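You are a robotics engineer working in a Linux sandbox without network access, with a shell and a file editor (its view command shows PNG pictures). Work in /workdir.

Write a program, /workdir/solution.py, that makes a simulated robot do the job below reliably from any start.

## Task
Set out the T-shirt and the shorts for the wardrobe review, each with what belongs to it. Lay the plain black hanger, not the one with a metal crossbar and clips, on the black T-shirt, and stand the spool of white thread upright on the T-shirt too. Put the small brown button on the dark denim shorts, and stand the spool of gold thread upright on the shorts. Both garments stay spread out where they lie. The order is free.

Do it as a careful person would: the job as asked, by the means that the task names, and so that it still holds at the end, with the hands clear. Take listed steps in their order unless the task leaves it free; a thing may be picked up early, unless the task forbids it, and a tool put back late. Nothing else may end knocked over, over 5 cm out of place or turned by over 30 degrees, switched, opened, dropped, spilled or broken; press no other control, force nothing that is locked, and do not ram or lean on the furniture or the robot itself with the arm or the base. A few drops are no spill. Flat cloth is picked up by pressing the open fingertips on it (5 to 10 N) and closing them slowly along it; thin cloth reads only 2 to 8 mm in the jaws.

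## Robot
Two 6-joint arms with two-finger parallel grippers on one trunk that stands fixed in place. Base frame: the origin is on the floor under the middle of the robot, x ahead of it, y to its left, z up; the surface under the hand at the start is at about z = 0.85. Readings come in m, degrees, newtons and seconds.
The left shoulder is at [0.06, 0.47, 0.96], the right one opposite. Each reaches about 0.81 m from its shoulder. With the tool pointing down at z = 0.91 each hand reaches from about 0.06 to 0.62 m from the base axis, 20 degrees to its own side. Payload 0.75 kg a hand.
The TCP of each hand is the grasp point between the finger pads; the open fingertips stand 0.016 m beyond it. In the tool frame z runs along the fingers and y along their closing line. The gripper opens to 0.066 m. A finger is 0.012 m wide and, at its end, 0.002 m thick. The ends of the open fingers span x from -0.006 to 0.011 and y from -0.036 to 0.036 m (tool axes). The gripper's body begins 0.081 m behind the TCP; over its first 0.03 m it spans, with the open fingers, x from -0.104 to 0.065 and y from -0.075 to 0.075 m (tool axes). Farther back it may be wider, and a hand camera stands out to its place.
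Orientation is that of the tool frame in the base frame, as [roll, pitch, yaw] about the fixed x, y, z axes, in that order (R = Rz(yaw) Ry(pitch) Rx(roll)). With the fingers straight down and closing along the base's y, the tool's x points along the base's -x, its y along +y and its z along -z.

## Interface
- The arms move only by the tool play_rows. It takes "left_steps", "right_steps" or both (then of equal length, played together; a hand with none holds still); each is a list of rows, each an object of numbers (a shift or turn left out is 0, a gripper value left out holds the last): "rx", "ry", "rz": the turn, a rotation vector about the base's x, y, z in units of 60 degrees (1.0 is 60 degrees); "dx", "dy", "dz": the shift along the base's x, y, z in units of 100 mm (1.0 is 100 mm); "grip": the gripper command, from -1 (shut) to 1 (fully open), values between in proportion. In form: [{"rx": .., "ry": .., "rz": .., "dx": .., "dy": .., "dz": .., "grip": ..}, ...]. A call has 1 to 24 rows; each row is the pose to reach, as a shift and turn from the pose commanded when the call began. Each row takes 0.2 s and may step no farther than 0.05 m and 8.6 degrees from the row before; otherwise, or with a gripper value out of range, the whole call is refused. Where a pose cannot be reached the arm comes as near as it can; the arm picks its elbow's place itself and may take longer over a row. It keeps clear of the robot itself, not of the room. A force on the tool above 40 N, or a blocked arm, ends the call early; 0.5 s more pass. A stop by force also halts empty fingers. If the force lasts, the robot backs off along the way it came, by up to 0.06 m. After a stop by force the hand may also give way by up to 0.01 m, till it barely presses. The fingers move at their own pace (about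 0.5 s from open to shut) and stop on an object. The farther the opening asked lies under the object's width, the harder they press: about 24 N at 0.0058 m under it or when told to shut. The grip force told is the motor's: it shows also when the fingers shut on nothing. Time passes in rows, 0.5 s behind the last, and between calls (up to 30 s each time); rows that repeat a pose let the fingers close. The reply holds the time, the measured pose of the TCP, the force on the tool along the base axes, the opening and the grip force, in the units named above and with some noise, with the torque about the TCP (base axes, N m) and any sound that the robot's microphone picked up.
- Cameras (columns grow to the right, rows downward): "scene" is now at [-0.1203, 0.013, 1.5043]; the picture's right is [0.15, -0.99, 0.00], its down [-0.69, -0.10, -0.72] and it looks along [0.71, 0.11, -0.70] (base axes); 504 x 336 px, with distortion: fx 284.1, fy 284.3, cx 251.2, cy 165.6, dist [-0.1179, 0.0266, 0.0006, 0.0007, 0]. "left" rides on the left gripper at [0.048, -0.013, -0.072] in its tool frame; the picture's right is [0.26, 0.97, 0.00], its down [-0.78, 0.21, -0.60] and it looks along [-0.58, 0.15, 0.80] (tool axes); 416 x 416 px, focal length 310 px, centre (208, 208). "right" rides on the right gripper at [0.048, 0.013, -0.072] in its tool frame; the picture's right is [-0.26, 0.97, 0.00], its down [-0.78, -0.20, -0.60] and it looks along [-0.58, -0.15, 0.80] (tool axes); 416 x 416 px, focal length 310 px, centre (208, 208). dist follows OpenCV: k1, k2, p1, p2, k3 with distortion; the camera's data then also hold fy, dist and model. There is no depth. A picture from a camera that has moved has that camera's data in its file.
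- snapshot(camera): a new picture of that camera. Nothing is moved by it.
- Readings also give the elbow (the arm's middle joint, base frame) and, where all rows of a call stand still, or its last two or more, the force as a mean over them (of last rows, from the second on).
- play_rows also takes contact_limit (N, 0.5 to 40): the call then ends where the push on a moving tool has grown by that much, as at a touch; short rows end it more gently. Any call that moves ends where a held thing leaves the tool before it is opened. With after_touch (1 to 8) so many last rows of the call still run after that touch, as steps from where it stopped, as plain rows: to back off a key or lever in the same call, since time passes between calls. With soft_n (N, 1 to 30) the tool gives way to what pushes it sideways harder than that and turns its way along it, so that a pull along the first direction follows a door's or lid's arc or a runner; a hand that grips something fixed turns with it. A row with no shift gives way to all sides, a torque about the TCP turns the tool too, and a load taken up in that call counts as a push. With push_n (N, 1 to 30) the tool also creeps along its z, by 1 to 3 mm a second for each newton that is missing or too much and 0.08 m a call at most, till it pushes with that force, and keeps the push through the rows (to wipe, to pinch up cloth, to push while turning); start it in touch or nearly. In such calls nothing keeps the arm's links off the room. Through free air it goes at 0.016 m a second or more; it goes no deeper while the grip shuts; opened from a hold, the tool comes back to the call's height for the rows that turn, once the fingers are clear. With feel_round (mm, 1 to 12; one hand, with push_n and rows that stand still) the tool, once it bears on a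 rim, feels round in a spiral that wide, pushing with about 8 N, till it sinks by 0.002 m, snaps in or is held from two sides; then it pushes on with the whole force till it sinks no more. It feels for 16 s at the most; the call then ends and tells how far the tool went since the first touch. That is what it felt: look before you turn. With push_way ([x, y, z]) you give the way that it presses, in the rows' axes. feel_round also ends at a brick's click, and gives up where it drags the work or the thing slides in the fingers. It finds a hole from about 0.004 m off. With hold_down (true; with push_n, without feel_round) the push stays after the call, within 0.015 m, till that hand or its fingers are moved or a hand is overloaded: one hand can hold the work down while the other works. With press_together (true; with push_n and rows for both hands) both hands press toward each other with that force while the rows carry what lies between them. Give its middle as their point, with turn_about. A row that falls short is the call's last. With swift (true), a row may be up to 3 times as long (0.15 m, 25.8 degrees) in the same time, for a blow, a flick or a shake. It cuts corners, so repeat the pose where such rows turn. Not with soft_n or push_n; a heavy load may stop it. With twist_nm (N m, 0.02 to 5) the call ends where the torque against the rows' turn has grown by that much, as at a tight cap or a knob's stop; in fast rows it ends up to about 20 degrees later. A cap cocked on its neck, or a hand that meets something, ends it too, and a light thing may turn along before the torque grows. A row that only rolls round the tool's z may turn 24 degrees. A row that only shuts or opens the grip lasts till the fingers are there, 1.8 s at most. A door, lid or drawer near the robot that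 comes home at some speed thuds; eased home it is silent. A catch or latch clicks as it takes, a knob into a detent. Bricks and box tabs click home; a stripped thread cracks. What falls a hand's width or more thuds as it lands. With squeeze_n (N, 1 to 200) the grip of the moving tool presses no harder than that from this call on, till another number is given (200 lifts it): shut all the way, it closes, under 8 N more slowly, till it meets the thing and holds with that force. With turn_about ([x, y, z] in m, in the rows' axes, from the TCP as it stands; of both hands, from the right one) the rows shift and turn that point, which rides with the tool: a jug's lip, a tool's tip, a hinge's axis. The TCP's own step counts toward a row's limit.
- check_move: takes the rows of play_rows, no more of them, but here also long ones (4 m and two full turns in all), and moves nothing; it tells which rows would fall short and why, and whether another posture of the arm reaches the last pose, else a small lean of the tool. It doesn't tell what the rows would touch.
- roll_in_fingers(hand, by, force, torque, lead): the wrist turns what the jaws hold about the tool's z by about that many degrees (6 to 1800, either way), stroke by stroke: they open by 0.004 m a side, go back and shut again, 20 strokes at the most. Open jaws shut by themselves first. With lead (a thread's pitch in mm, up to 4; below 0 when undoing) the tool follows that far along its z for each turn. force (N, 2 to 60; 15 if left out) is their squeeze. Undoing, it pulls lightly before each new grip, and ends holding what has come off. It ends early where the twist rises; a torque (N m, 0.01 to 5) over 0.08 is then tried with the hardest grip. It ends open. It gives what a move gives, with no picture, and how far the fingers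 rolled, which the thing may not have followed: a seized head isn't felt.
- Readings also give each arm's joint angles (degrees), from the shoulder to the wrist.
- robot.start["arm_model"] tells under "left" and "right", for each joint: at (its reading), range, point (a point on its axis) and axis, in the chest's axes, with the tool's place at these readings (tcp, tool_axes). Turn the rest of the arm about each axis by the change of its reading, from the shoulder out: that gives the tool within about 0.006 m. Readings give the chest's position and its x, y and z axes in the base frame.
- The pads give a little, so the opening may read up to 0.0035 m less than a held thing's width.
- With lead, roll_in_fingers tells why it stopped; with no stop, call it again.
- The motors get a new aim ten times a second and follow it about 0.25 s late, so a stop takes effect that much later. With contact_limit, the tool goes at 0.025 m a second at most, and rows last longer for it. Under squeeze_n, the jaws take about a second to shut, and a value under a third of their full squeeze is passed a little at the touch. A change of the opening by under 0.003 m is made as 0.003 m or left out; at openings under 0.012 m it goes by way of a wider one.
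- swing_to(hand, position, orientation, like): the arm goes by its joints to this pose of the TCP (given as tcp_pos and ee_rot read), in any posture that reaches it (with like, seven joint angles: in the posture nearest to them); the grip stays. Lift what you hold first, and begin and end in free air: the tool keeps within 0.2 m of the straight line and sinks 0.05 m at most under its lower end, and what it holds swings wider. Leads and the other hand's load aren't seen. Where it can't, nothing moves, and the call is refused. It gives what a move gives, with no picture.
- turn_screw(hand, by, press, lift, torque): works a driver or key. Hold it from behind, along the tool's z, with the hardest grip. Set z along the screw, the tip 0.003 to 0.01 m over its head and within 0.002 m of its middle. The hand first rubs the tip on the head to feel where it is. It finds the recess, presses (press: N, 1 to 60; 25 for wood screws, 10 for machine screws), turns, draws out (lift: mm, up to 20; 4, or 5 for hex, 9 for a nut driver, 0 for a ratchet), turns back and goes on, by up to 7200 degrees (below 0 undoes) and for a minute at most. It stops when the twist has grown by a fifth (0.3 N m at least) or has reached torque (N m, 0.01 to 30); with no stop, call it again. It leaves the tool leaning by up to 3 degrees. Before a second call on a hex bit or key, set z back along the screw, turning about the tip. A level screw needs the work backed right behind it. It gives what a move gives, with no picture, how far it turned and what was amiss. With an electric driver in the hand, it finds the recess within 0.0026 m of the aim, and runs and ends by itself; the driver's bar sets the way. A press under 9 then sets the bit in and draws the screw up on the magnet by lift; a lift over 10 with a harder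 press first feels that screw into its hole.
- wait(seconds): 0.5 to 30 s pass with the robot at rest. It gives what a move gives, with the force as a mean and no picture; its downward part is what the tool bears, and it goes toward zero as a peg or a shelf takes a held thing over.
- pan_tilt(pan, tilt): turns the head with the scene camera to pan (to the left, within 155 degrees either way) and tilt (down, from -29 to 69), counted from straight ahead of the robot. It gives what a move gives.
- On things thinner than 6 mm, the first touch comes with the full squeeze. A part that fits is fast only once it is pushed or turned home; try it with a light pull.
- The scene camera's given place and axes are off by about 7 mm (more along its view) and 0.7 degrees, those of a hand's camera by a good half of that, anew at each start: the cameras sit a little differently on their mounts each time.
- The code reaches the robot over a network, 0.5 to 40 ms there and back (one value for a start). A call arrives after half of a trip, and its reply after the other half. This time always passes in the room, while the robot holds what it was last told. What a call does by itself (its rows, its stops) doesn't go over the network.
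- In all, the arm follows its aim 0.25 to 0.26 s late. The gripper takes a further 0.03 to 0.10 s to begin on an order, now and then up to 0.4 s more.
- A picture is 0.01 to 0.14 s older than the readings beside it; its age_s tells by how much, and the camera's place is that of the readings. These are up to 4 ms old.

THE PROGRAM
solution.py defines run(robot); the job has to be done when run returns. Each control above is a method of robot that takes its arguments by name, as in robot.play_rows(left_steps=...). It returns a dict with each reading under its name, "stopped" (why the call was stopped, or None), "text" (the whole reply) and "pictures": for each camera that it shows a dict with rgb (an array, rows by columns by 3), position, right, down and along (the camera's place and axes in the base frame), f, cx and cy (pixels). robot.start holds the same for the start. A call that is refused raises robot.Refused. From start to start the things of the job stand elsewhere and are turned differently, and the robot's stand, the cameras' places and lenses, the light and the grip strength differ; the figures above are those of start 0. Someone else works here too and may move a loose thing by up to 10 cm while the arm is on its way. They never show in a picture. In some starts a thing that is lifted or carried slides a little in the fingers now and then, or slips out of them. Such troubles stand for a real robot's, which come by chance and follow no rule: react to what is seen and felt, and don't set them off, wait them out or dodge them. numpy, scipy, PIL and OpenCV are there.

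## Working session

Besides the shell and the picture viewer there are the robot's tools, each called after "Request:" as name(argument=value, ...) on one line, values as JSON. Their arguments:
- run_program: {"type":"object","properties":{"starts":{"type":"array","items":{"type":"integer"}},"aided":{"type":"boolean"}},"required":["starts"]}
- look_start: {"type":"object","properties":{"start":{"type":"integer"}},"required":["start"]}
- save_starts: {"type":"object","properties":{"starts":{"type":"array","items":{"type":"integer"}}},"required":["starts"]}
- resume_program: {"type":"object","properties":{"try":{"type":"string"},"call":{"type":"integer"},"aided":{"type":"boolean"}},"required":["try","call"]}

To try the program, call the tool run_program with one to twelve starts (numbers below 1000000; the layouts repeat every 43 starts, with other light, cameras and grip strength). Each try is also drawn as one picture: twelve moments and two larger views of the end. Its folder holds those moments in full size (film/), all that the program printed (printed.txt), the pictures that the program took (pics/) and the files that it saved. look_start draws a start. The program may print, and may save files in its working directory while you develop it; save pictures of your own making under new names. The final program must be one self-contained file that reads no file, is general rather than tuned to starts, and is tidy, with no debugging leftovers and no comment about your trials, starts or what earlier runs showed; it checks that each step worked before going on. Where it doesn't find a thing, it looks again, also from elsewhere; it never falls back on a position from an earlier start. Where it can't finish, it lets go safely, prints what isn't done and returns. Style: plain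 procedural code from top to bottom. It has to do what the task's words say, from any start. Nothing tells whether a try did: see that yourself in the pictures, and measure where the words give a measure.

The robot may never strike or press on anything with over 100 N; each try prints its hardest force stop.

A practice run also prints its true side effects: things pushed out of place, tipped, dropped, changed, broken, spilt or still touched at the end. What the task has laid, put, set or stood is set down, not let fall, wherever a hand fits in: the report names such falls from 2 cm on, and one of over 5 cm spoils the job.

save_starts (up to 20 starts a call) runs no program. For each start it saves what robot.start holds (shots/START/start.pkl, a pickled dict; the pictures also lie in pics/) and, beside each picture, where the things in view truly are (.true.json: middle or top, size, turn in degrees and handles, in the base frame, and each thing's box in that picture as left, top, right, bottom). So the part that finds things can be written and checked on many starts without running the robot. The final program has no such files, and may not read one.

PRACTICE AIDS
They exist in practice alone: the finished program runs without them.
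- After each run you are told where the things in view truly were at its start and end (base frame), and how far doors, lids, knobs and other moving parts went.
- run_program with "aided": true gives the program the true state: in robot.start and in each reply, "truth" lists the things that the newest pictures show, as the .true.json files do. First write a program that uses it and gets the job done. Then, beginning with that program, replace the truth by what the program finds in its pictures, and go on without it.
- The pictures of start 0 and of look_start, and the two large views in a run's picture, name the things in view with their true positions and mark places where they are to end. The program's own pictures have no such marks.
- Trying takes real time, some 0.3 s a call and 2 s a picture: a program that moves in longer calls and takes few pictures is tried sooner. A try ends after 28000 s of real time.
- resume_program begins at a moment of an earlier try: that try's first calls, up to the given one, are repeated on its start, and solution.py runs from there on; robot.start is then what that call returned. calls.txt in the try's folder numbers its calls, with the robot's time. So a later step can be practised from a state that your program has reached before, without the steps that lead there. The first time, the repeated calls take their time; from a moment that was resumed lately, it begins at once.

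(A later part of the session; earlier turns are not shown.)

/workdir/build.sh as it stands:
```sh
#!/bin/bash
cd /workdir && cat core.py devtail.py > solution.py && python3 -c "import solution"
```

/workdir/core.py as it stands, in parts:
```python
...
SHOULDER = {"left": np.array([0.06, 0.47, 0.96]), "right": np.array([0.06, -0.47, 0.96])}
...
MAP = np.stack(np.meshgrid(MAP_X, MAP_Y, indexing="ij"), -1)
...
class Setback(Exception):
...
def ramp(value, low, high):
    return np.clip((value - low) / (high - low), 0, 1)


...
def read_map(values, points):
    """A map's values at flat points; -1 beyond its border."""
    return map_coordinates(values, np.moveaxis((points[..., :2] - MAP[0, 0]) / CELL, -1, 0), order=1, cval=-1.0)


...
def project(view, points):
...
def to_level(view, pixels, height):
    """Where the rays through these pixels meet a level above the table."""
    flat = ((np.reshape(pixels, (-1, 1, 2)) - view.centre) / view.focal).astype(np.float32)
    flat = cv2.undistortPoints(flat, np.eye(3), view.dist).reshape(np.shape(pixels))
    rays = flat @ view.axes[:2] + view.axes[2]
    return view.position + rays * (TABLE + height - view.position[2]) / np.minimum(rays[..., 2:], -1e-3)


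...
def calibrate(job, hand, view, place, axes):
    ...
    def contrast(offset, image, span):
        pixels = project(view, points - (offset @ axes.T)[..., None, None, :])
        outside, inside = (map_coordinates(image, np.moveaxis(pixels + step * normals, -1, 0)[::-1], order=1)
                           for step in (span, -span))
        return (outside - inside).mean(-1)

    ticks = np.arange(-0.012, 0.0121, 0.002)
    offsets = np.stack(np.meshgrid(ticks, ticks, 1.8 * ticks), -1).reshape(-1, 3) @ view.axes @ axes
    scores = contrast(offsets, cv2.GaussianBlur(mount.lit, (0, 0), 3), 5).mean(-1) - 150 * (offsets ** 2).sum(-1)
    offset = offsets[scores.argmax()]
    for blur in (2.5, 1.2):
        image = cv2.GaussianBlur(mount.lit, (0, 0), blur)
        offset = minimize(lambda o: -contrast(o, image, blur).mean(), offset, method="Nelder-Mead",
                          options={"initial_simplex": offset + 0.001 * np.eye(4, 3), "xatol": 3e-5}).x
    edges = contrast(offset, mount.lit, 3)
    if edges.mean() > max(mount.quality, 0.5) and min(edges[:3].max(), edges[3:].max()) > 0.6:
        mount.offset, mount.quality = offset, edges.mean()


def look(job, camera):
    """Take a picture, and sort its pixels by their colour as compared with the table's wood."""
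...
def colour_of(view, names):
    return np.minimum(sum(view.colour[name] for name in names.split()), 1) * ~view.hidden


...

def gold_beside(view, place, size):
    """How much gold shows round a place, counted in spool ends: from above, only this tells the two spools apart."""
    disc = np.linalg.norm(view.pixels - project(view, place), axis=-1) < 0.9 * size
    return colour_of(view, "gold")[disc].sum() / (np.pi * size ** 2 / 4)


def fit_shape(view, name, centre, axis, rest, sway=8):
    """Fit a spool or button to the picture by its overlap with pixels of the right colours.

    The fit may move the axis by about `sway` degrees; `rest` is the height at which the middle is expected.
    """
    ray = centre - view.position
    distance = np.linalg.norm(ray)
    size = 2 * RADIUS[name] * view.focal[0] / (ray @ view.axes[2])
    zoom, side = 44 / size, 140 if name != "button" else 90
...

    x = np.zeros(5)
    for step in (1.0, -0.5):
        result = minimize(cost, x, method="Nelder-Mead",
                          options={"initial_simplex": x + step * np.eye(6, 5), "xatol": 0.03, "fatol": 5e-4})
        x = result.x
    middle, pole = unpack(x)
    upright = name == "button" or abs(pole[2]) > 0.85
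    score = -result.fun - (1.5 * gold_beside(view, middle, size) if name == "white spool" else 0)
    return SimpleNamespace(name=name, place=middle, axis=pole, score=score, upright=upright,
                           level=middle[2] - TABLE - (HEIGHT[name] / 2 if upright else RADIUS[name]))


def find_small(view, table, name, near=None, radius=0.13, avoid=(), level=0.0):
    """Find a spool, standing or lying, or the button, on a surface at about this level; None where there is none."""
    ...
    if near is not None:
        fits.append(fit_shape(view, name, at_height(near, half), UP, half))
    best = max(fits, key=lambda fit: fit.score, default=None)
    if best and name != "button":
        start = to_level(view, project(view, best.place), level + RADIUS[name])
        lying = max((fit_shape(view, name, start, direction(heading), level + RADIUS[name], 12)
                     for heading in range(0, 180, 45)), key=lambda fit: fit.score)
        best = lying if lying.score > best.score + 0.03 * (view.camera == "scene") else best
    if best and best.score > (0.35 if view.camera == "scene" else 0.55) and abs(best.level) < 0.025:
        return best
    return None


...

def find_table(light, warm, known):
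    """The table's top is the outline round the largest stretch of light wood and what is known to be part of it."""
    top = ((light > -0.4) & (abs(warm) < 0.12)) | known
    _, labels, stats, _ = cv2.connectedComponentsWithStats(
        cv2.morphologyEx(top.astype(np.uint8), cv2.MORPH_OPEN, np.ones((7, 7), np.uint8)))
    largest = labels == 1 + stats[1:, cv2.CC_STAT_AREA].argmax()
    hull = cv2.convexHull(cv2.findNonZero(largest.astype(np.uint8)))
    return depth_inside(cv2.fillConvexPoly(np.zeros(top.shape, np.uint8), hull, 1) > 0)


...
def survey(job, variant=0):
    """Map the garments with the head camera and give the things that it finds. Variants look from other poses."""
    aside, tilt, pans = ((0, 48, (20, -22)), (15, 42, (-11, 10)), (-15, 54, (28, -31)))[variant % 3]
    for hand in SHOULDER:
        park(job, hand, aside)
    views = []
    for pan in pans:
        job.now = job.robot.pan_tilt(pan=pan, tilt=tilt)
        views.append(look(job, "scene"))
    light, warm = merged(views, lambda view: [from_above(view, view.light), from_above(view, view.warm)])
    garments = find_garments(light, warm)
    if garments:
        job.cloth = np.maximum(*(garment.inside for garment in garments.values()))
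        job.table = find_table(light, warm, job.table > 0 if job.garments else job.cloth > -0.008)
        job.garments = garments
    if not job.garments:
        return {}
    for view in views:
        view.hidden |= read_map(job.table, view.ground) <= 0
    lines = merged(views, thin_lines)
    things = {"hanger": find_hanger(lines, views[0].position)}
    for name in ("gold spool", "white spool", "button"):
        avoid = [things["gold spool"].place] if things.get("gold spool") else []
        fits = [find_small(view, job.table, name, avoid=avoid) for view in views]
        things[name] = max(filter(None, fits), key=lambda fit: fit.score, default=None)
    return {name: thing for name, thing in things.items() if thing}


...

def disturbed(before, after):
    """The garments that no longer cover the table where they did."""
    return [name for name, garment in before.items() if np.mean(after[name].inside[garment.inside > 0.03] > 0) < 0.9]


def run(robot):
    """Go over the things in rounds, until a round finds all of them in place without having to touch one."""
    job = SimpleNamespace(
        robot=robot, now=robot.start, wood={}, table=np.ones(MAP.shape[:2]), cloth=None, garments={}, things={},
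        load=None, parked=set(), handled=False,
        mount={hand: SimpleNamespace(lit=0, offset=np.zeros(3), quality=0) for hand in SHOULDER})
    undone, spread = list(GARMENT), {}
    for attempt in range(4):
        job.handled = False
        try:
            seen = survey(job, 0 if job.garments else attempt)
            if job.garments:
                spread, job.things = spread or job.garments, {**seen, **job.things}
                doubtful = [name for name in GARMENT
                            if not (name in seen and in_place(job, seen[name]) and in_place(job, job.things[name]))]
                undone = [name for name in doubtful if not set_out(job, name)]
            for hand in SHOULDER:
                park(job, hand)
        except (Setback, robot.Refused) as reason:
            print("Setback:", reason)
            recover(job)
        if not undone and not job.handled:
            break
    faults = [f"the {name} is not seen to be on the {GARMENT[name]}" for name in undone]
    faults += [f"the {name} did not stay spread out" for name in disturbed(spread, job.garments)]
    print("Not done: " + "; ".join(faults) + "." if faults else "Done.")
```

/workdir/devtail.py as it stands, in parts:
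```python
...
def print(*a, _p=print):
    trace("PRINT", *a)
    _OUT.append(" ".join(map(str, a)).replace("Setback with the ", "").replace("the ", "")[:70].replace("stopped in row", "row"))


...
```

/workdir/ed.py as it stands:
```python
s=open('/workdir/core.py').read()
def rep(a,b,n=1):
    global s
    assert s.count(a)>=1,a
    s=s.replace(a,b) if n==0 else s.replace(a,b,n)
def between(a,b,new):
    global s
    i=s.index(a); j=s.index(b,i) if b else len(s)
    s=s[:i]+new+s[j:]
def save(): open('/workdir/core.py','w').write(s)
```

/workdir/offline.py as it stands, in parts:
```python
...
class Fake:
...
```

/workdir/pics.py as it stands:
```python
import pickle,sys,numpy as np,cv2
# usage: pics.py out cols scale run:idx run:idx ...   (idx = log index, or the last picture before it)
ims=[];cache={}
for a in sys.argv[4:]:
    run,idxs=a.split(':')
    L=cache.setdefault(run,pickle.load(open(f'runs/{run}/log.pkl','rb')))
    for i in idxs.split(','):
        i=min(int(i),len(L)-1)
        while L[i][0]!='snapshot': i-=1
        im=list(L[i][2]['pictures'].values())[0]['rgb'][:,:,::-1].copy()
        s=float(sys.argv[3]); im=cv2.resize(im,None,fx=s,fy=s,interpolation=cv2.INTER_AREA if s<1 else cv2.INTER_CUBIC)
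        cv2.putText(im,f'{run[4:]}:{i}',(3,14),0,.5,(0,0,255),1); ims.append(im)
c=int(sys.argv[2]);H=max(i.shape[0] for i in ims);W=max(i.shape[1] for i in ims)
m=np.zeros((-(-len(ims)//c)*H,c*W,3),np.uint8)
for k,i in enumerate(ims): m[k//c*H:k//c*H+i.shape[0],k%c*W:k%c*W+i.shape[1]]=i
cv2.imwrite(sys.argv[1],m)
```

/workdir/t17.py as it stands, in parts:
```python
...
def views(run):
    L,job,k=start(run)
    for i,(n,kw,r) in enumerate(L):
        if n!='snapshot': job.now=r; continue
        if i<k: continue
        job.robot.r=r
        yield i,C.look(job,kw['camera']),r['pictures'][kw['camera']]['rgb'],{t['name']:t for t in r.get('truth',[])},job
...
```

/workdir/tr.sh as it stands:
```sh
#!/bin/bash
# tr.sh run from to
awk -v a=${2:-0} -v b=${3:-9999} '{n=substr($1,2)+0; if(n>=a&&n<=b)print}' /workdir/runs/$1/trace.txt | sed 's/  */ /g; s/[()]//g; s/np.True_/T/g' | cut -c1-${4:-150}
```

View /workdir/tmp/a.png

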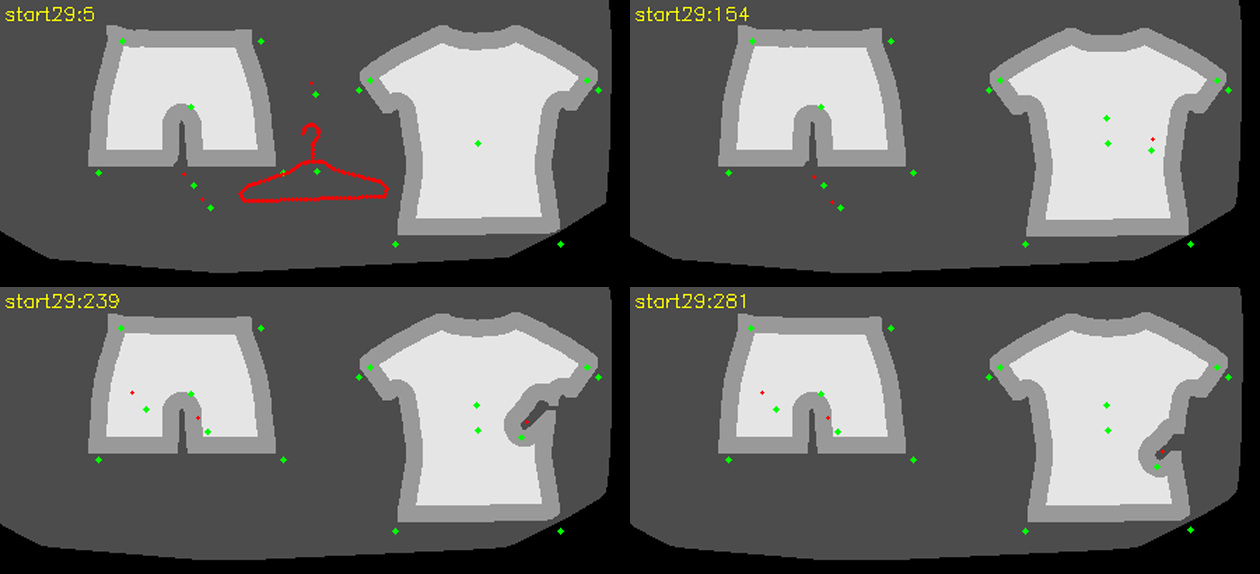

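View /workdir/tmp/b.png

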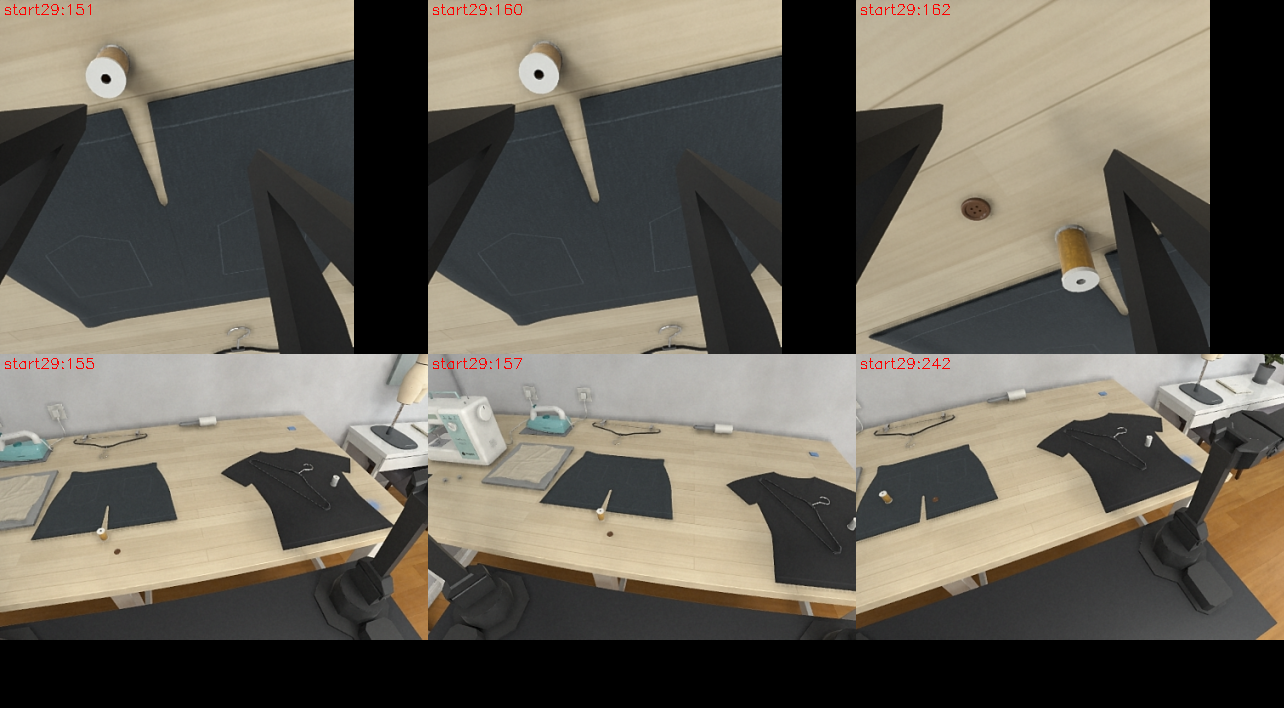

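```bash
cd /workdir && cat > t19.py <<'EOF'
import sys,numpy as np,core as C,offline as O,t17
from types import SimpleNamespace as NS
for i,v,rgb,T,job in t17.views('030_start29'):
    if i in(151,160,162):
        p=np.array(T[O.TN['gold spool']]['centre'])
        f=C.fit_shape(v,'gold spool',C.to_level(v,np.array([125.,80]) if i!=162 else np.array([258.,305]),.021),C.UP,.021)
        print(i,job.mount['left'].offset.round(4),round(job.mount['left'].quality,2),f.place.round(3),round(f.score,2),round(f.level,3),job.wood['left'].round(2),
              'hidden',v.hidden[60:110,105:150].mean().round(2),'white',v.colour['white'][80:100,108:115].mean().round(2),'gold',v.colour['gold'][55:65,120:140].mean().round(2))
    if i>162: break
EOF
python t19.py; cat > t20.py <<'EOF'
"""calibration from the start pictures alone"""
import pickle,sys,numpy as np,core as C,offline as O
from types import SimpleNamespace as NS
for run in sys.argv[1:]:
    L=pickle.load(open(f'runs/{run}/log.pkl','rb')); s=L[0][2]
    job=NS(robot=O.Fake(),now=s,wood={},table=np.ones(C.MAP.shape[:2]),cloth=-np.ones(C.MAP.shape[:2]),mount={h:NS(lit=0,offset=np.zeros(3),quality=0) for h in C.SHOULDER})
    job.robot.r=s; out=[]
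    for h in C.SHOULDER:
        C.look(job,h); m=job.mount[h]; o,q=m.offset.copy(),m.quality
        qs=[]; m.quality=0
        for i,(n,kw,r) in enumerate(L[1:]):
            if n!='snapshot': job.now=r
            elif kw['camera']==h and len(qs)<3: job.robot.r=r; C.look(job,h); qs.append(round(m.quality,2))
        out+= [f'{h} q0 {q:.2f} err {1000*np.linalg.norm(o-m.offset):.1f} |o| {1000*np.linalg.norm(m.offset):.0f} then '+' '.join(f'{x:.2f}' for x in qs)]
        job.now=s; job.robot.r=s
    print(run,*out)
EOF
python t20.py 030_start29 030_start21 $(ls runs | grep -E '^028_')
```

```text
151 [ 0.2113  0.0398 -0.4871] 0.62 [0.332 0.231 0.899] 0.39 0.028 [0.07 0.16 5.16] hidden 0.0 white 1.0 gold 0.74
160 [ 0.2113  0.0398 -0.4871] 0.62 [0.318 0.224 0.898] 0.45 0.027 [0.07 0.16 5.17] hidden 0.0 white 0.9 gold 0.46
162 [-0.0013  0.002  -0.0014] 0.99 [0.423 0.24  0.869] 0.9 -0.002 [0.07 0.16 5.15] hidden 0.0 white 0.0 gold 0.01
030_start29 left q0 0.63 err 0.6 |o| 3 then 0.61 0.61 0.94 right q0 0.85 err 0.2 |o| 7 then 1.00 1.00 1.00
030_start21 left q0 0.69 err 0.5 |o| 7 then 1.00 1.00 1.00 right q0 0.71 err 0.5 |o| 5 then 1.00 1.00 1.00
028_start101 left q0 0.76 err 0.2 |o| 3 then 0.98 0.98 0.98 right q0 0.95 err 0.3 |o| 6 then 1.00 1.00 1.00
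028_start103 left q0 0.88 err 0.4 |o| 6 then 0.89 0.89 0.93 right q0 0.89 err 0.1 |o| 4 then 1.00 1.00 1.00
028_start86 left q0 0.78 err 0.1 |o| 5 then 0.81 0.88 0.97 right q0 0.84 err 0.2 |o| 7 then 1.00 1.00 1.00
028_start87 left q0 0.86 err 0.1 |o| 3 then 1.00 1.00 1.00 right q0 0.94 err 0.2 |o| 6 then 0.98 0.98 0.98
028_start89 left q0 0.80 err 0.3 |o| 2 then 0.90 0.97 0.97 right q0 0.87 err 0.3 |o| 7 then 1.00 1.00 1.00
028_start92 left q0 0.93 err 0.3 |o| 5 then 0.99 0.99 0.99 right q0 0.76 err 0.2 |o| 4 then 0.99 0.99 0.99
028_start94 left q0 0.00 err 4.1 |o| 4 then 1.00 1.00 1.00 right q0 0.69 err 0.1 |o| 6 then 0.97 0.97 0.97
028_start96 left q0 0.63 err 0.4 |o| 2 then 1.00 1.00 1.00 right q0 0.90 err 0.2 |o| 8 then 1.00 1.00 1.00
028_start97 left q0 0.88 err 0.3 |o| 9 then 0.96 0.96 0.96 right q0 0.84 err 0.3 |o| 6 then 1.00 1.00 1.00
028_start99 left q0 0.71 err 0.2 |o| 9 then 0.86 0.86 0.95 right q0 0.95 err 0.1 |o| 9 then 1.00 1.00 1.00
```

```bash
cd /workdir && python - <<'EOF'
from ed import *
rep('''        return (outside - inside).mean(-1)

''','''        return (outside - inside).mean(-1)

    def cost(offset, image, span):
        return 150 * (offset ** 2).sum(-1) - contrast(offset, image, span).mean(-1)

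''')
rep('''    scores = contrast(offsets, cv2.GaussianBlur(mount.lit, (0, 0), 3), 5).mean(-1) - 150 * (offsets ** 2).sum(-1)
    offset = offsets[scores.argmax()]
    for blur in (2.5, 1.2):
        image = cv2.GaussianBlur(mount.lit, (0, 0), blur)
        offset = minimize(lambda o: -contrast(o, image, blur).mean(), offset, method="Nelder-Mead",
''','''    offset = offsets[cost(offsets, cv2.GaussianBlur(mount.lit, (0, 0), 3), 5).argmin()]
    for blur in (2.5, 1.2):
        offset = minimize(cost, offset, (cv2.GaussianBlur(mount.lit, (0, 0), blur), blur), method="Nelder-Mead",
''')
rep('''    if edges.mean() > max(mount.quality, 0.5) and min(edges[:3].max(), edges[3:].max()) > 0.6:
''','''    both_seen = min(edges[:3].max(), edges[3:].max()) > 0.6
    if both_seen and edges.mean() > max(mount.quality, 0.5) and np.linalg.norm(offset) < 0.02:
''')
between('def gold_beside(','def fit_shape(','''def doubt(view, name, place, size):
    """What the colours round a fit take off its score. Seen from above, the gold spool looks white but for a gold rim;
    a patch of floor looks like gold thread without a white end, or like a button that runs on too far."""
    disc = np.linalg.norm(view.pixels - project(view, place), axis=-1) < 0.95 * size
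    white, gold = (colour_of(view, colour)[disc].sum() / (np.pi * size ** 2 / 4) for colour in ("white", "gold"))
    if name == "button":
        return 0.5 * ramp(view.colour["brown"][disc].sum() / (np.pi * size ** 2 / 4), 1.3, 1.7)
    return 1.5 * gold if name == "white spool" else 0.5 * ramp(-white, -0.08, -0.02)


''')
rep('''    score = -result.fun - (1.5 * gold_beside(view, middle, size) if name == "white spool" else 0)
''','''    score = -result.fun - doubt(view, name, middle, size)
''')
rep('''    if garments:
        job.cloth = np.maximum(*(garment.inside for garment in garments.values()))
        job.table = find_table(light, warm, job.table > 0 if job.garments else job.cloth > -0.008)
        job.garments = garments
    if not job.garments:
        return {}
''','''    known = job.table > 0 if job.garments else False
    if garments and (not job.garments or disturbed(job.garments, garments)):
        job.garments, job.cloth = garments, np.maximum(*(garment.inside for garment in garments.values()))
    if not job.garments:
        return {}
    job.table = find_table(light, warm, known | (job.cloth > -0.008))
''')
d='''def disturbed(before, after):
    """The garments that no longer cover the table where they did."""
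    return [name for name, garment in before.items() if np.mean(after[name].inside[garment.inside > 0.03] > 0) < 0.9]


'''
rep(d,'')
rep('def find_table(',d+'def find_table(')
rep('''        robot=robot, now=robot.start, wood={}, table=np.ones(MAP.shape[:2]), cloth=None, garments={}, things={},
        load=None, parked=set(), handled=False,
        mount={hand: SimpleNamespace(lit=0, offset=np.zeros(3), quality=0) for hand in SHOULDER})
''','''        robot=robot, now=robot.start, wood={}, table=np.ones(MAP.shape[:2]), cloth=-np.ones(MAP.shape[:2]),
        garments={}, things={}, load=None, parked=set(), handled=False,
        mount={hand: SimpleNamespace(lit=0, offset=np.zeros(3), quality=0) for hand in SHOULDER})
    for hand in SHOULDER:
        look(job, hand)
''')
save()
EOF
cat > t21.py <<'EOF'
"""colour amounts round true fits of gold spool and button, all cameras"""
import pickle,sys,numpy as np,core as C,offline as O,t17
from multiprocessing import Pool
def one(run):
    out=[]; rec={}
    def doubt(view,name,place,size):
        disc=np.linalg.norm(view.pixels-C.project(view,place),axis=-1)<.95*size; a=np.pi*size**2/4
        rec[tuple(place)]=(C.colour_of(view,'white')[disc].sum()/a,view.colour['brown'][disc].sum()/a,C.colour_of(view,'gold')[disc].sum()/a); return 0
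    C.doubt=doubt
    for i,v,rgb,T,job in t17.views(run):
        if v.camera!='scene' and job.now[v.camera+'_width']<.06: continue
        for n in('gold spool','button')+('white spool',)*(v.camera=='scene'):
            t=T.get(O.TN[n])
            if not t: continue
            p=np.array(t['centre'])
            if v.camera!='scene' and np.linalg.norm(p-v.position)>.3: continue
            f=C.find_small(v,job.table,n,p,0.06)
            if f and np.linalg.norm(f.place-p)<.07: out.append((run,i,n,v.camera=='scene',f.upright,f.score,*rec[tuple(f.place)]))
    return out
if __name__=='__main__':
    R=sum(Pool(2).map(one,sys.argv[1:]),[])
    for n,c in(('gold spool',6),('button',7),('white spool',8)):
        for sc in(False,True):
            A=sorted([r for r in R if r[2]==n and r[3]==sc],key=lambda r:r[c])
            if A: print(n,'scene'*sc,len(A),np.percentile([r[c] for r in A],[0,2,10,50,90,98,100]).round(2),[(r[0],r[1],bool(r[4]),float(round(r[5],2)),float(round(r[c],2))) for r in (A[:3] if c==6 else A[-3:])])
EOF
time OMP_NUM_THREADS=1 python t21.py $(ls runs | grep -E '^(02[4-7]|030)_')
```

```text
gold spool  107 [0.01 0.4  1.1  1.3  1.45 1.57 1.67] [('024_start52', 180, True, 0.92, 0.01), ('024_start43', 181, True, 0.9, 0.03), ('027_start98', 169, True, 0.87, 0.39)]
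gold spool scene 74 [0.   0.05 0.73 0.84 0.91 0.94 0.98] [('027_start98', 19, True, 0.75, 0.0), ('027_start98', 163, True, 0.73, 0.0), ('026_start12', 486, True, 0.72, 0.11)]
button  112 [0.4  0.56 0.89 0.99 1.14 1.18 1.32] [('024_start52', 212, True, 0.93, 1.18), ('024_start43', 147, True, 0.95, 1.18), ('030_start29', 166, True, 0.94, 1.32)]
button scene 70 [0.37 0.38 0.5  0.61 0.71 0.76 0.79] [('030_start29', 284, True, 0.75, 0.75), ('030_start29', 155, True, 0.78, 0.77), ('030_start29', 157, True, 0.78, 0.79)]
white spool scene 74 [0. 0. 0. 0. 0. 0. 0.] [('030_start29', 284, True, 0.85, 0.0), ('030_start29', 324, True, 0.83, 0.0), ('030_start29', 326, True, 0.88, 0.0)]
real	3m39.592s
user	6m13.125s
sys	0m1.498s
```

```bash
cd /workdir && python pics.py tmp/b.png 4 0.7 024_start52:180 024_start43:181 030_start29:166 027_start98:19; ./tr.sh 024_start52 176 184; ./tr.sh 024_start43 178 185
```

```text
[179] seen button [0.4131, 0.3735, 0.8452], [ 0.06, -0.01, 1. ], 0.93 1.0
[181] seen button [0.4132, 0.3782, 0.8471], [ 0.01, -0.01, 1. ], 0.94 1.0
[183] seen button [0.4129, 0.3795, 0.8483], [0.02, 0.04, 1. ], 0.93 1.0
[180] seen button [0.4024, 0.4757, 0.8495], [-0.01, 0.02, 1. ], 0.95 0.99
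[182] seen button [0.4012, 0.4707, 0.8508], [0.09, 0.01, 1. ], 0.95 0.99
[185] seen button [0.4017, 0.4691, 0.8504], [ 0.04, -0.02, 1. ], 0.94 0.99
```

View /workdir/tmp/b.png

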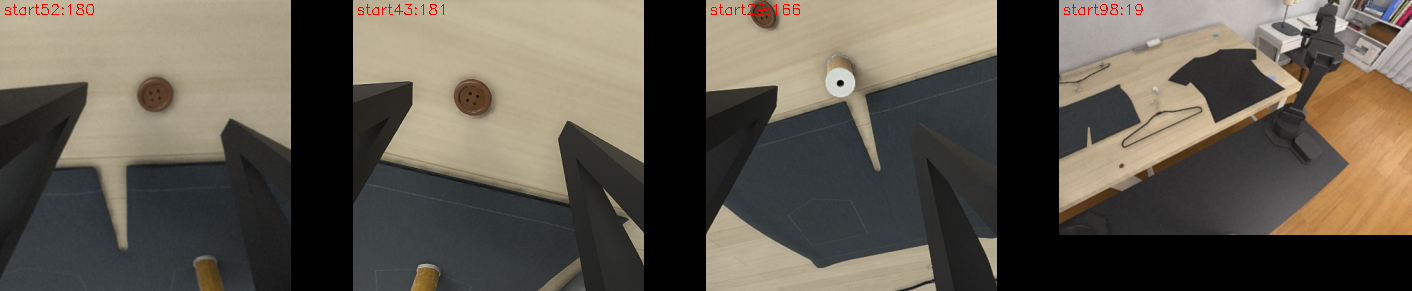

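```bash
cd /workdir && sed -i 's/size \*\* 2 \/ 4), 1.3, 1.7)/size ** 2 \/ 4), 1.4, 1.8)/' core.py && cat > t22.py <<'EOF'
"""false hits near the table's edge"""
import pickle,sys,numpy as np,core as C,offline as O,t17
from multiprocessing import Pool
D=C.doubt
def one(run):
    out=[]
    for i,v,rgb,T,job in t17.views(run):
        if v.camera=='scene' or job.now[v.camera+'_width']<.06: continue
        d=C.read_map(job.table,v.ground); edge=(abs(d-.02)<.005)&~v.hidden&(np.linalg.norm(v.ground-v.position,axis=-1)<.33)
        if edge.sum()<100: continue
        near=v.ground[edge][edge.sum()//2]
        for n in('gold spool','button','white spool'):
            res=[]
            for f in(lambda *a:0,D):
                C.doubt=f; g=C.find_small(v,job.table,n,near,.13)
                t=T.get(O.TN[n]); res.append(round(g.score,2) if g and not(t and np.linalg.norm(g.place-t['centre'])<.05) else 0)
                if not res[0]: break
            out.append((run,i,n,*map(float,res)))
    return out
if __name__=='__main__':
    R=sum(Pool(2).map(one,sys.argv[1:]),[]); print(len(R)); print([r for r in R if r[3]])
EOF
time OMP_NUM_THREADS=1 python t22.py $(ls runs | grep -E '^(02[4-7]|030)_')
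```

```text
303
[('024_start47', 175, 'gold spool', 0.76, 0.76), ('024_start47', 177, 'gold spool', 0.7, 0.75), ('024_start47', 180, 'gold spool', 0.76, 0.76), ('024_start50', 141, 'white spool', 0.91, 0.67), ('024_start50', 143, 'white spool', 0.86, 0.0), ('024_start50', 145, 'white spool', 0.77, 0.0), ('024_start54', 129, 'gold spool', 0.6, 0.6), ('024_start54', 129, 'white spool', 0.79, 0.7), ('024_start55', 398, 'gold spool', 0.61, 0.0), ('024_start55', 398, 'button', 0.59, 0.57), ('024_start55', 432, 'white spool', 0.88, 0.0), ('024_start55', 434, 'white spool', 0.86, 0.0), ('024_start55', 436, 'white spool', 0.8, 0.0), ('024_start55', 464, 'gold spool', 0.68, 0.62), ('024_start57', 173, 'gold spool', 0.75, 0.61), ('024_start57', 175, 'gold spool', 0.72, 0.72), ('024_start57', 177, 'gold spool', 0.74, 0.74), ('025_start12', 475, 'gold spool', 0.91, 0.87), ('025_start12', 504, 'gold spool', 0.67, 0.67), ('025_start12', 504, 'button', 0.64, 0.0), ('025_start12', 512, 'button', 0.74, 0.0), ('025_start12', 523, 'white spool', 0.73, 0.73), ('025_start12', 525, 'white spool', 0.69, 0.69), ('025_start12', 527, 'white spool', 0.78, 0.78), ('025_start12', 546, 'gold spool', 0.72, 0.72), ('025_start50', 150, 'button', 0.56, 0.0), ('025_start50', 150, 'white spool', 0.92, 0.69), ('025_start50', 152, 'white spool', 0.86, 0.0), ('025_start50', 154, 'white spool', 0.75, 0.0), ('025_start55', 221, 'white spool', 0.87, 0.0), ('025_start55', 223, 'white spool', 0.87, 0.0), ('025_start55', 225, 'white spool', 0.83, 0.0), ('025_start55', 253, 'gold spool', 0.71, 0.7), ('026_start12', 77, 'gold spool', 0.73, 0.0), ('026_start12', 417, 'white spool', 0.93, 0.56), ('026_start12', 419, 'white spool', 0.87, 0.0), ('026_start12', 421, 'white spool', 0.83, 0.0), ('026_start12', 447, 'gold spool',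 0.72, 0.72), ('026_start59', 174, 'gold spool', 0.66, 0.0), ('026_start59', 176, 'gold spool', 0.75, 0.75), ('026_start60', 122, 'gold spool', 0.71, 0.71), ('026_start60', 122, 'button', 0.81, 0.0), ('026_start61', 146, 'button', 0.81, 0.81), ('026_start61', 146, 'white spool', 0.9, 0.0), ('026_start61', 177, 'gold spool', 0.69, 0.0), ('026_start62', 178, 'white spool', 0.65, 0.0), ('026_start62', 180, 'gold spool', 0.74, 0.74), ('026_start62', 182, 'gold spool', 0.75, 0.75), ('027_start98', 21, 'white spool', 0.94, 0.89), ('027_start98', 103, 'gold spool', 0.62, 0.0), ('027_start98', 165, 'white spool', 0.96, 0.93), ('027_start98', 167, 'white spool', 0.9, 0.0), ('027_start98', 172, 'white spool', 0.87, 0.74), ('027_start98', 175, 'white spool', 0.87, 0.0), ('027_start98', 215, 'white spool', 0.81, 0.0), ('027_start98', 234, 'gold spool', 0.7, 0.0), ('027_start98', 244, 'white spool', 0.77, 0.0), ('027_start98', 249, 'gold spool', 0.67, 0.67), ('027_start98', 249, 'white spool', 0.67, 0.0), ('027_start98', 373, 'gold spool', 0.83, 0.0), ('027_start98', 381, 'button', 0.61, 0.0), ('027_start98', 381, 'white spool', 0.88, 0.0), ('027_start98', 383, 'button', 0.86, 0.0), ('027_start98', 383, 'white spool', 0.89, 0.0), ('027_start98', 422, 'gold spool', 0.72, 0.0), ('027_start98', 428, 'gold spool', 0.7, 0.67), ('030_start21', 215, 'white spool', 0.92, 0.77), ('030_start29', 276, 'white spool', 0.67, 0.67), ('030_start29', 288, 'white spool', 0.64, 0.64), ('030_start29', 290, 'gold spool', 0.77, 0.77), ('030_start29', 290, 'white spool', 0.74, 0.74), ('030_start29', 292, 'gold spool', 0.65, 0.65), ('030_start29', 292, 'white spool', 0.71, 0.71)]
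real	3m19.878s
user	5m59.477s
sys	0m1.826s
```

```bash
cd /workdir && python pics.py tmp/b.png 5 0.62 024_start47:175 024_start57:175 025_start12:475,523,546 026_start59:176 026_start61:146 026_start62:182 030_start29:290 024_start54:129; for n in "white spool" "gold spool" button; do echo $n; cat runs/02[3-8]_*/trace.txt runs/030_*/trace.txt | grep "seen $n" | grep -v None | sed -E 's/.*, ([0-9.]+)\)+ [0-9.]+$/\1/; s/.*\(([0-9.]+)\)\) [0-9.]+$/\1/' | sort -n | awk '{a[NR]=$1} END{printf "%d: ",NR; for(i=1;i<=22;i++)printf "%s ",a[i]; print ""}'; done
```

```text
white spool
254: 0.65 0.78 0.79 0.81 0.81 0.82 0.83 0.84 0.84 0.84 0.84 0.84 0.85 0.85 0.85 0.87 0.88 0.88 0.89 0.89 0.89 0.89 
gold spool
157: 0.59 0.59 0.62 0.65 0.66 0.66 0.69 0.71 0.71 0.71 0.72 0.73 0.74 0.76 0.77 0.79 0.8 0.8 0.8 0.82 0.82 0.82 
button
142: 0.91 0.92 0.92 0.93 0.93 0.93 0.93 0.93 0.93 0.93 0.93 0.93 0.93 0.93 0.93 0.93 0.93 0.93 0.93 0.93 0.93 0.93 
```

View /workdir/tmp/b.png

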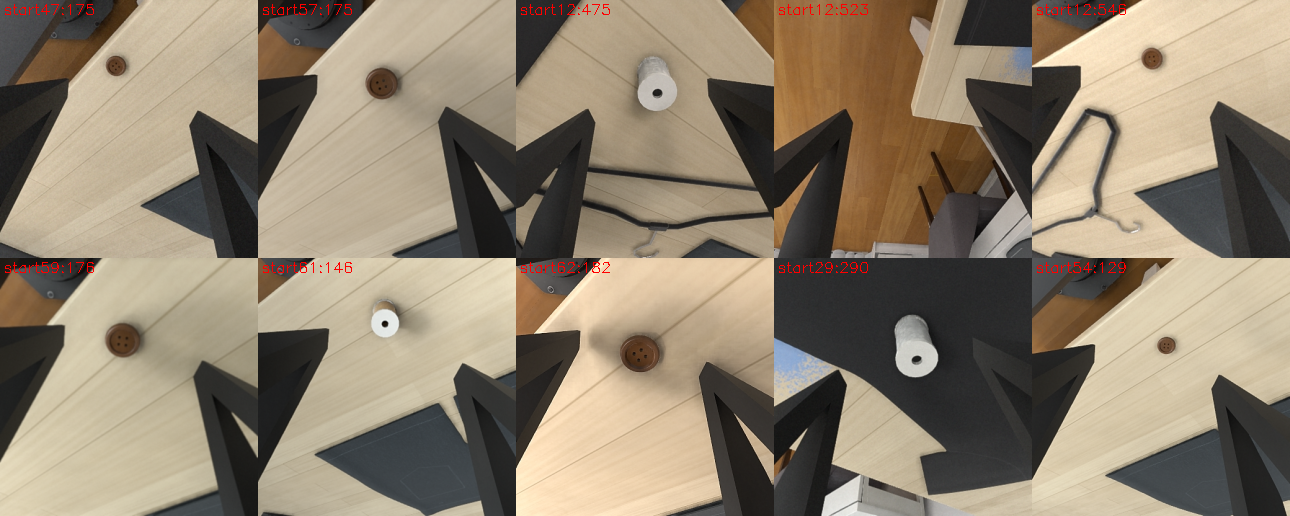

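```bash
cd /workdir && grep -E "seen gold spool.*(0\.5[0-9]|0\.6[0-9]|0\.7[0-9])\)+ [0-9.]+$" runs/02[3-8]_*/trace.txt runs/030_*/trace.txt | sed 's/runs\///; s/\/trace.txt//; s/  */ /g; s/seen gold spool//' | cut -c1-100
```

```text
025_start12:[505]  (([ 0.1916, -0.5594, 0.8665]), ([0.58, 0.7 , 0.41]), (0.59)) 1.0
025_start12:[511]  (([ 0.1916, -0.6355, 0.9003]), ([ 0. , 0.98, -0.18]), (0.79)) 1.0
025_start12:[515]  (([ 0.192 , -0.6893, 0.9185]), ([-0.26, 0.97, -0.02]), (0.66)) 1.0
025_start12:[519]  (([ 0.1923, -0.6977, 0.9301]), ([ 0.03, -0.31, 0.95]), (0.65)) 1.0
025_start12:[524]  (([ 0.1943, -0.7833, 0.9609]), ([ 0.98, 0.17, -0.07]), (0.73)) 1.0
025_start12:[526]  (([ 0.2066, -0.8027, 0.9789]), ([0.03, 1. , 0.02]), (0.71)) 1.0
025_start12:[528]  (([ 0.2007, -0.8114, 1.008 ]), ([ 0.02, -0.01, 1. ]), (0.71)) 1.0
025_start12:[530]  (([ 0.2732, -0.8622, 1.0321]), ([0.86, 0.47, 0.21]), (0.69)) 1.0
025_start12:[532]  (([ 0.2845, -0.8428, 1.0673]), ([-0.72, 0.66, -0.22]), (0.72)) 1.0
025_start12:[535]  (([ 0.263 , -0.8201, 1.0774]), ([-0.08, 0.99, -0.1 ]), (0.76)) 1.0
025_start12:[541]  (([ 0.3324, -0.7908, 1.1193]), ([0.18, 0.98, 0.05]), (0.66)) 1.0
025_start12:[544]  (([ 0.3137, -0.8043, 1.123 ]), ([ 0.05, 1. , -0.03]), (0.77)) 1.0
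025_start12:[972]  (([ 0.3403, -0.741 , 1.1572]), ([-0.07, 0.11, 0.99]), (0.62)) 1.0
025_start12:[974]  (([ 0.2701, -0.7422, 1.1592]), ([-0.29, 0.93, -0.21]), (0.71)) 1.0
027_start98:[376]  (([0.559 , 0.701 , 0.8521]), ([ 0.4 , 0.82, -0.41]), (0.74)) 0.98
030_start29:[161]  (([0.3056, 0.2548, 0.8771]), ([ 0.61, 0.78, -0.13]), (0.59)) 0.62
```

```bash
cd /workdir && python - <<'EOF'
from ed import *
rep('else 0.55) and abs(best.level)','else 0.7) and abs(best.level)')
between('def doubt(','def fit_shape(','''def doubt(view, name, place, size):
    """What the colours round a fit take off its score.

    From above, the gold spool looks white but for a gold rim. A patch of floor beside the table looks like gold thread
    without a white end, or like a button that runs on too far.
    """
    disc = np.linalg.norm(view.pixels - project(view, place), axis=-1) < 0.95 * size
    shades = colour_of(view, "white"), colour_of(view, "gold"), view.colour["brown"]
    white, gold, brown = (shade[disc].sum() / (np.pi * size ** 2 / 4) for shade in shades)
    return {"white spool": 1.5 * gold, "gold spool": 0.5 * ramp(-white, -0.08, -0.02),
            "button": 0.5 * ramp(brown, 1.4, 1.8)}[name]


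''')
save()
EOF
awk 'length>120' core.py | wc -l; ./build.sh
```

```text
0
```

Request:
run_program(starts=[29,72,64,74,73,70])

```text
start 29: the program ran to its end; ended at 345 s after 256 calls; force stops 1, the hardest at 40 N; side effects: none; picture: runs/031_start29/film.png
truly, at the start (base frame, m): T-shirt hanger middle [0.466, -0.11, 0.854], turned -90.0 degrees; black T-shirt middle [0.548, -0.57, 0.852], its own corners (two of the hem, then the upper outer ends) [[0.26, -0.335, 0.852], [0.26, -0.805, 0.852], [0.728, -0.88, 0.851], [0.728, -0.261, 0.851]], the middle of its top edge [0.812, -0.57, 0.852], 100% lying open; thread spool middle [0.685, -0.107, 0.871], turned -64.0 degrees; button middle [0.362, 0.195, 0.852], turned -2.0 degrees; denim shorts middle [0.649, 0.25, 0.853], its own corners (two of the hem, then the upper outer ends) [[0.463, 0.513, 0.852], [0.463, -0.013, 0.852], [0.837, 0.051, 0.855], [0.837, 0.448, 0.859]], the middle of its top edge [0.837, 0.25, 0.852], 100% lying open; gold topstitching thread middle [0.426, 0.244, 0.871], turned 118.0 degrees
truly, at the end (base frame, m): T-shirt hanger middle [0.61, -0.588, 0.858], turned -153.0 degrees; black T-shirt middle [0.548, -0.57, 0.852], its own corners (two of the hem, then the upper outer ends) [[0.26, -0.335, 0.852], [0.26, -0.805, 0.852], [0.728, -0.88, 0.851], [0.728, -0.261, 0.851]], the middle of its top edge [0.812, -0.57, 0.852], 100% lying open; thread spool middle [0.512, -0.705, 0.875], turned -123.0 degrees; button middle [0.545, 0.201, 0.857], turned 16.0 degrees; denim shorts middle [0.649, 0.25, 0.853], its own corners (two of the hem, then the upper outer ends) [[0.463, 0.513, 0.852], [0.463, -0.013, 0.852], [0.837, 0.05, 0.853], [0.837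, 0.449, 0.857]], the middle of its top edge [0.837, 0.25, 0.852], 100% lying open; gold topstitching thread middle [0.605, 0.379, 0.876], turned 142.0 degrees
hanger: row 4 (right hand): held thing left tool; commanded x1 | Done. x1

start 72: the program ran to its end; ended at 286 s after 210 calls; force stops 1, the hardest at 40 N; side effects: none; picture: runs/031_start72/film.png
truly, at the start (base frame, m): T-shirt hanger middle [0.466, -0.11, 0.854], turned -90.0 degrees; black T-shirt middle [0.548, -0.57, 0.852], its own corners (two of the hem, then the upper outer ends) [[0.26, -0.335, 0.852], [0.26, -0.805, 0.852], [0.728, -0.88, 0.851], [0.728, -0.261, 0.851]], the middle of its top edge [0.812, -0.57, 0.852], 100% lying open; thread spool middle [0.685, -0.107, 0.871], turned -64.0 degrees; button middle [0.362, 0.195, 0.852], turned -2.0 degrees; denim shorts middle [0.649, 0.25, 0.853], its own corners (two of the hem, then the upper outer ends) [[0.463, 0.513, 0.852], [0.463, -0.013, 0.852], [0.837, 0.051, 0.855], [0.837, 0.448, 0.859]], the middle of its top edge [0.837, 0.25, 0.852], 100% lying open; gold topstitching thread middle [0.426, 0.244, 0.871], turned 118.0 degrees
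truly, at the end (base frame, m): T-shirt hanger middle [0.565, -0.587, 0.858], turned -144.0 degrees; black T-shirt middle [0.548, -0.57, 0.852], its own corners (two of the hem, then the upper outer ends) [[0.26, -0.335, 0.852], [0.26, -0.805, 0.852], [0.728, -0.88, 0.851], [0.728, -0.261, 0.851]], the middle of its top edge [0.812, -0.57, 0.852], 100% lying open; thread spool middle [0.391, -0.437, 0.875], turned -97.0 degrees; button middle [0.523, 0.357, 0.857], turned 29.0 degrees; denim shorts middle [0.649, 0.25, 0.853], its own corners (two of the hem, then the upper outer ends) [[0.463, 0.513, 0.852], [0.463, -0.013, 0.852], [0.837, 0.05, 0.853], [0.837, 0.449, 0.857]], the middle of its top edge [0.837, 0.25, 0.852], 100% lying open; gold topstitching thread middle [0.598, 0.329, 0.876], turned 137.0 degrees
white spool: white spool is not where it was x1 | Done. x1

start 64: the program ran to its end; ended at 760 s after 750 calls; force stops 0; side effects: none; picture: runs/031_start64/film.png
truly, at the start (base frame, m): T-shirt hanger middle [0.466, -0.01, 0.854], turned -90.0 degrees; black T-shirt middle [0.548, -0.47, 0.852], its own corners (two of the hem, then the upper outer ends) [[0.26, -0.235, 0.852], [0.26, -0.705, 0.852], [0.727, -0.78, 0.851], [0.728, -0.161, 0.851]], the middle of its top edge [0.812, -0.47, 0.852], 100% lying open; thread spool middle [0.65, 0.024, 0.871], turned -66.0 degrees; button middle [0.387, 0.274, 0.852], turned 107.0 degrees; denim shorts middle [0.649, 0.35, 0.853], its own corners (two of the hem, then the upper outer ends) [[0.463, 0.613, 0.852], [0.463, 0.087, 0.852], [0.837, 0.151, 0.855], [0.837, 0.547, 0.859]], the middle of its top edge [0.838, 0.35, 0.852], 100% lying open; gold topstitching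 thread middle [0.308, 0.482, 0.871], turned -17.0 degrees
truly, at the end (base frame, m): T-shirt hanger middle [0.553, -0.46, 0.858], turned -147.0 degrees; black T-shirt middle [0.548, -0.47, 0.852], its own corners (two of the hem, then the upper outer ends) [[0.26, -0.237, 0.852], [0.26, -0.705, 0.852], [0.727, -0.78, 0.851], [0.728, -0.161, 0.851]], the middle of its top edge [0.812, -0.47, 0.852], 100% lying open; thread spool middle [0.346, -0.144, 0.871], turned 9.0 degrees; button middle [0.609, 0.441, 0.857], turned 138.0 degrees; denim shorts middle [0.649, 0.35, 0.853], its own corners (two of the hem, then the upper outer ends) [[0.463, 0.613, 0.852], [0.463, 0.086, 0.852], [0.837, 0.15, 0.853], [0.837, 0.548, 0.857]], the middle of its top edge [0.838, 0.35, 0.852], 100% lying open; gold topstitching thread middle [0.308, 0.482, 0.871], turned -17.0 degrees
hanger: hanger is not where it was x1 | hanger: row 5 (right hand): held thing left tool; commanded x1 | white spool: white spool is not where it was x1 | white spool: row 4 (right hand): held thing left tool; comm x1 | white spool: right hand does not get to its place x36 | gold spool: right hand does not get to its place x40 | button: right hand does not get to its place x2 | hanger: right hand does not get to its place x6 | Setback: right hand does not get to its place x2 | Not done: white spool is not seen to be on T-shirt; gold spool is not  x1

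start 74: the program ran to its end; ended at 279 s after 207 calls; force stops 0; side effects: none; picture: runs/031_start74/film.png
truly, at the start (base frame, m): T-shirt hanger middle [0.466, -0.01, 0.854], turned -90.0 degrees; black T-shirt middle [0.548, -0.47, 0.852], its own corners (two of the hem, then the upper outer ends) [[0.26, -0.235, 0.852], [0.26, -0.705, 0.852], [0.728, -0.78, 0.851], [0.728, -0.161, 0.851]], the middle of its top edge [0.812, -0.47, 0.852], 100% lying open; thread spool middle [0.657, -0.05, 0.871], turned 165.0 degrees; button middle [0.434, 0.254, 0.852], turned -46.0 degrees; denim shorts middle [0.649, 0.35, 0.853], its own corners (two of the hem, then the upper outer ends) [[0.463, 0.613, 0.852], [0.463, 0.087, 0.852], [0.837, 0.151, 0.855], [0.837, 0.548, 0.859]], the middle of its top edge [0.837, 0.35, 0.852], 100% lying open; gold topstitching thread middle [0.434, 0.419, 0.871], turned -20.0 degrees
truly, at the end (base frame, m): T-shirt hanger middle [0.604, -0.509, 0.858], turned -143.0 degrees; black T-shirt middle [0.548, -0.47, 0.852], its own corners (two of the hem, then the upper outer ends) [[0.26, -0.235, 0.852], [0.26, -0.705, 0.852], [0.728, -0.78, 0.851], [0.728, -0.161, 0.851]], the middle of its top edge [0.812, -0.47, 0.852], 100% lying open; thread spool middle [0.44, -0.365, 0.875], turned 145.0 degrees; button middle [0.567, 0.261, 0.857], turned -42.0 degrees; denim shorts middle [0.649, 0.35, 0.853], its own corners (two of the hem, then the upper outer ends) [[0.463, 0.614, 0.852], [0.463, 0.087, 0.852], [0.837, 0.15, 0.853], [0.837, 0.549, 0.857]], the middle of its top edge [0.837, 0.35, 0.852], 100% lying open; gold topstitching thread middle [0.609, 0.449, 0.876], turned -16.0 degrees
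Done. x1

start 73: the program ran to its end; ended at 297 s after 217 calls; force stops 0; side effects: none; picture: runs/031_start73/film.png
truly, at the start (base frame, m): T-shirt hanger middle [0.466, -0.06, 0.854], turned -90.0 degrees; black T-shirt middle [0.548, -0.52, 0.852], its own corners (two of the hem, then the upper outer ends) [[0.26, -0.285, 0.852], [0.26, -0.755, 0.852], [0.728, -0.83, 0.851], [0.728, -0.211, 0.851]], the middle of its top edge [0.812, -0.52, 0.852], 100% lying open; thread spool middle [0.616, -0.026, 0.871], turned 83.0 degrees; button middle [0.395, 0.198, 0.852], turned -31.0 degrees; denim shorts middle [0.649, 0.3, 0.853], its own corners (two of the hem, then the upper outer ends) [[0.463, 0.563, 0.852], [0.463, 0.037, 0.852], [0.837, 0.101, 0.855], [0.837, 0.498, 0.859]], the middle of its top edge [0.837, 0.3, 0.852], 100% lying open; gold topstitching thread middle [0.314, 0.262, 0.871], turned 152.0 degrees
truly, at the end (base frame, m): T-shirt hanger middle [0.56, -0.536, 0.858], turned -143.0 degrees; black T-shirt middle [0.548, -0.52, 0.852], its own corners (two of the hem, then the upper outer ends) [[0.26, -0.285, 0.852], [0.26, -0.755, 0.852], [0.728, -0.83, 0.851], [0.728, -0.211, 0.851]], the middle of its top edge [0.812, -0.52, 0.852], 100% lying open; thread spool middle [0.39, -0.402, 0.875], turned 55.0 degrees; button middle [0.541, 0.197, 0.857], turned -24.0 degrees; denim shorts middle [0.649, 0.3, 0.853], its own corners (two of the hem, then the upper outer ends) [[0.463, 0.564, 0.852], [0.463, 0.037, 0.852], [0.837, 0.1, 0.853], [0.837, 0.499, 0.857]], the middle of its top edge [0.837, 0.3, 0.852], 100% lying open; gold topstitching thread middle [0.603, 0.382, 0.876], turned -178.0 degrees
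Done. x1

start 70: the program ran to its end; ended at 356 s after 271 calls; force stops 0; side effects: none; picture: runs/031_start70/film.png
truly, at the start (base frame, m): T-shirt hanger middle [0.466, -0.11, 0.854], turned -90.0 degrees; black T-shirt middle [0.548, -0.57, 0.852], its own corners (two of the hem, then the upper outer ends) [[0.26, -0.335, 0.852], [0.26, -0.805, 0.852], [0.728, -0.88, 0.851], [0.728, -0.261, 0.851]], the middle of its top edge [0.812, -0.57, 0.852], 100% lying open; thread spool middle [0.63, -0.115, 0.871], turned -96.0 degrees; button middle [0.322, 0.239, 0.852], turned -59.0 degrees; denim shorts middle [0.649, 0.25, 0.853], its own corners (two of the hem, then the upper outer ends) [[0.463, 0.513, 0.852], [0.463, -0.013, 0.852], [0.837, 0.051, 0.855], [0.837, 0.448, 0.859]], the middle of its top edge [0.837, 0.25, 0.852], 100% lying open; gold topstitching thread middle [0.429, 0.455, 0.871], turned -37.0 degrees
truly, at the end (base frame, m): T-shirt hanger middle [0.584, -0.612, 0.858], turned -147.0 degrees; black T-shirt middle [0.547, -0.564, 0.852], its own corners (two of the hem, then the upper outer ends) [[0.26, -0.334, 0.852], [0.267, -0.799, 0.852], [0.721, -0.871, 0.851], [0.727, -0.262, 0.851]], the middle of its top edge [0.807, -0.564, 0.852], 100% lying open; thread spool middle [0.405, -0.474, 0.875], turned -135.0 degrees; button middle [0.531, 0.177, 0.857], turned -49.0 degrees; denim shorts middle [0.649, 0.25, 0.853], its own corners (two of the hem, then the upper outer ends) [[0.463, 0.513, 0.852], [0.463, -0.013, 0.852], [0.837, 0.05, 0.853], [0.837, 0.449, 0.857]], the middle of its top edge [0.837, 0.25, 0.852], 100% lying open; gold topstitching thread middle [0.597, 0.342, 0.876], turned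 -63.0 degrees
hanger: row 6 (right hand): held thing left tool; commanded x1 | white spool: white spool is not seen where it was x1 | Done. x1
```

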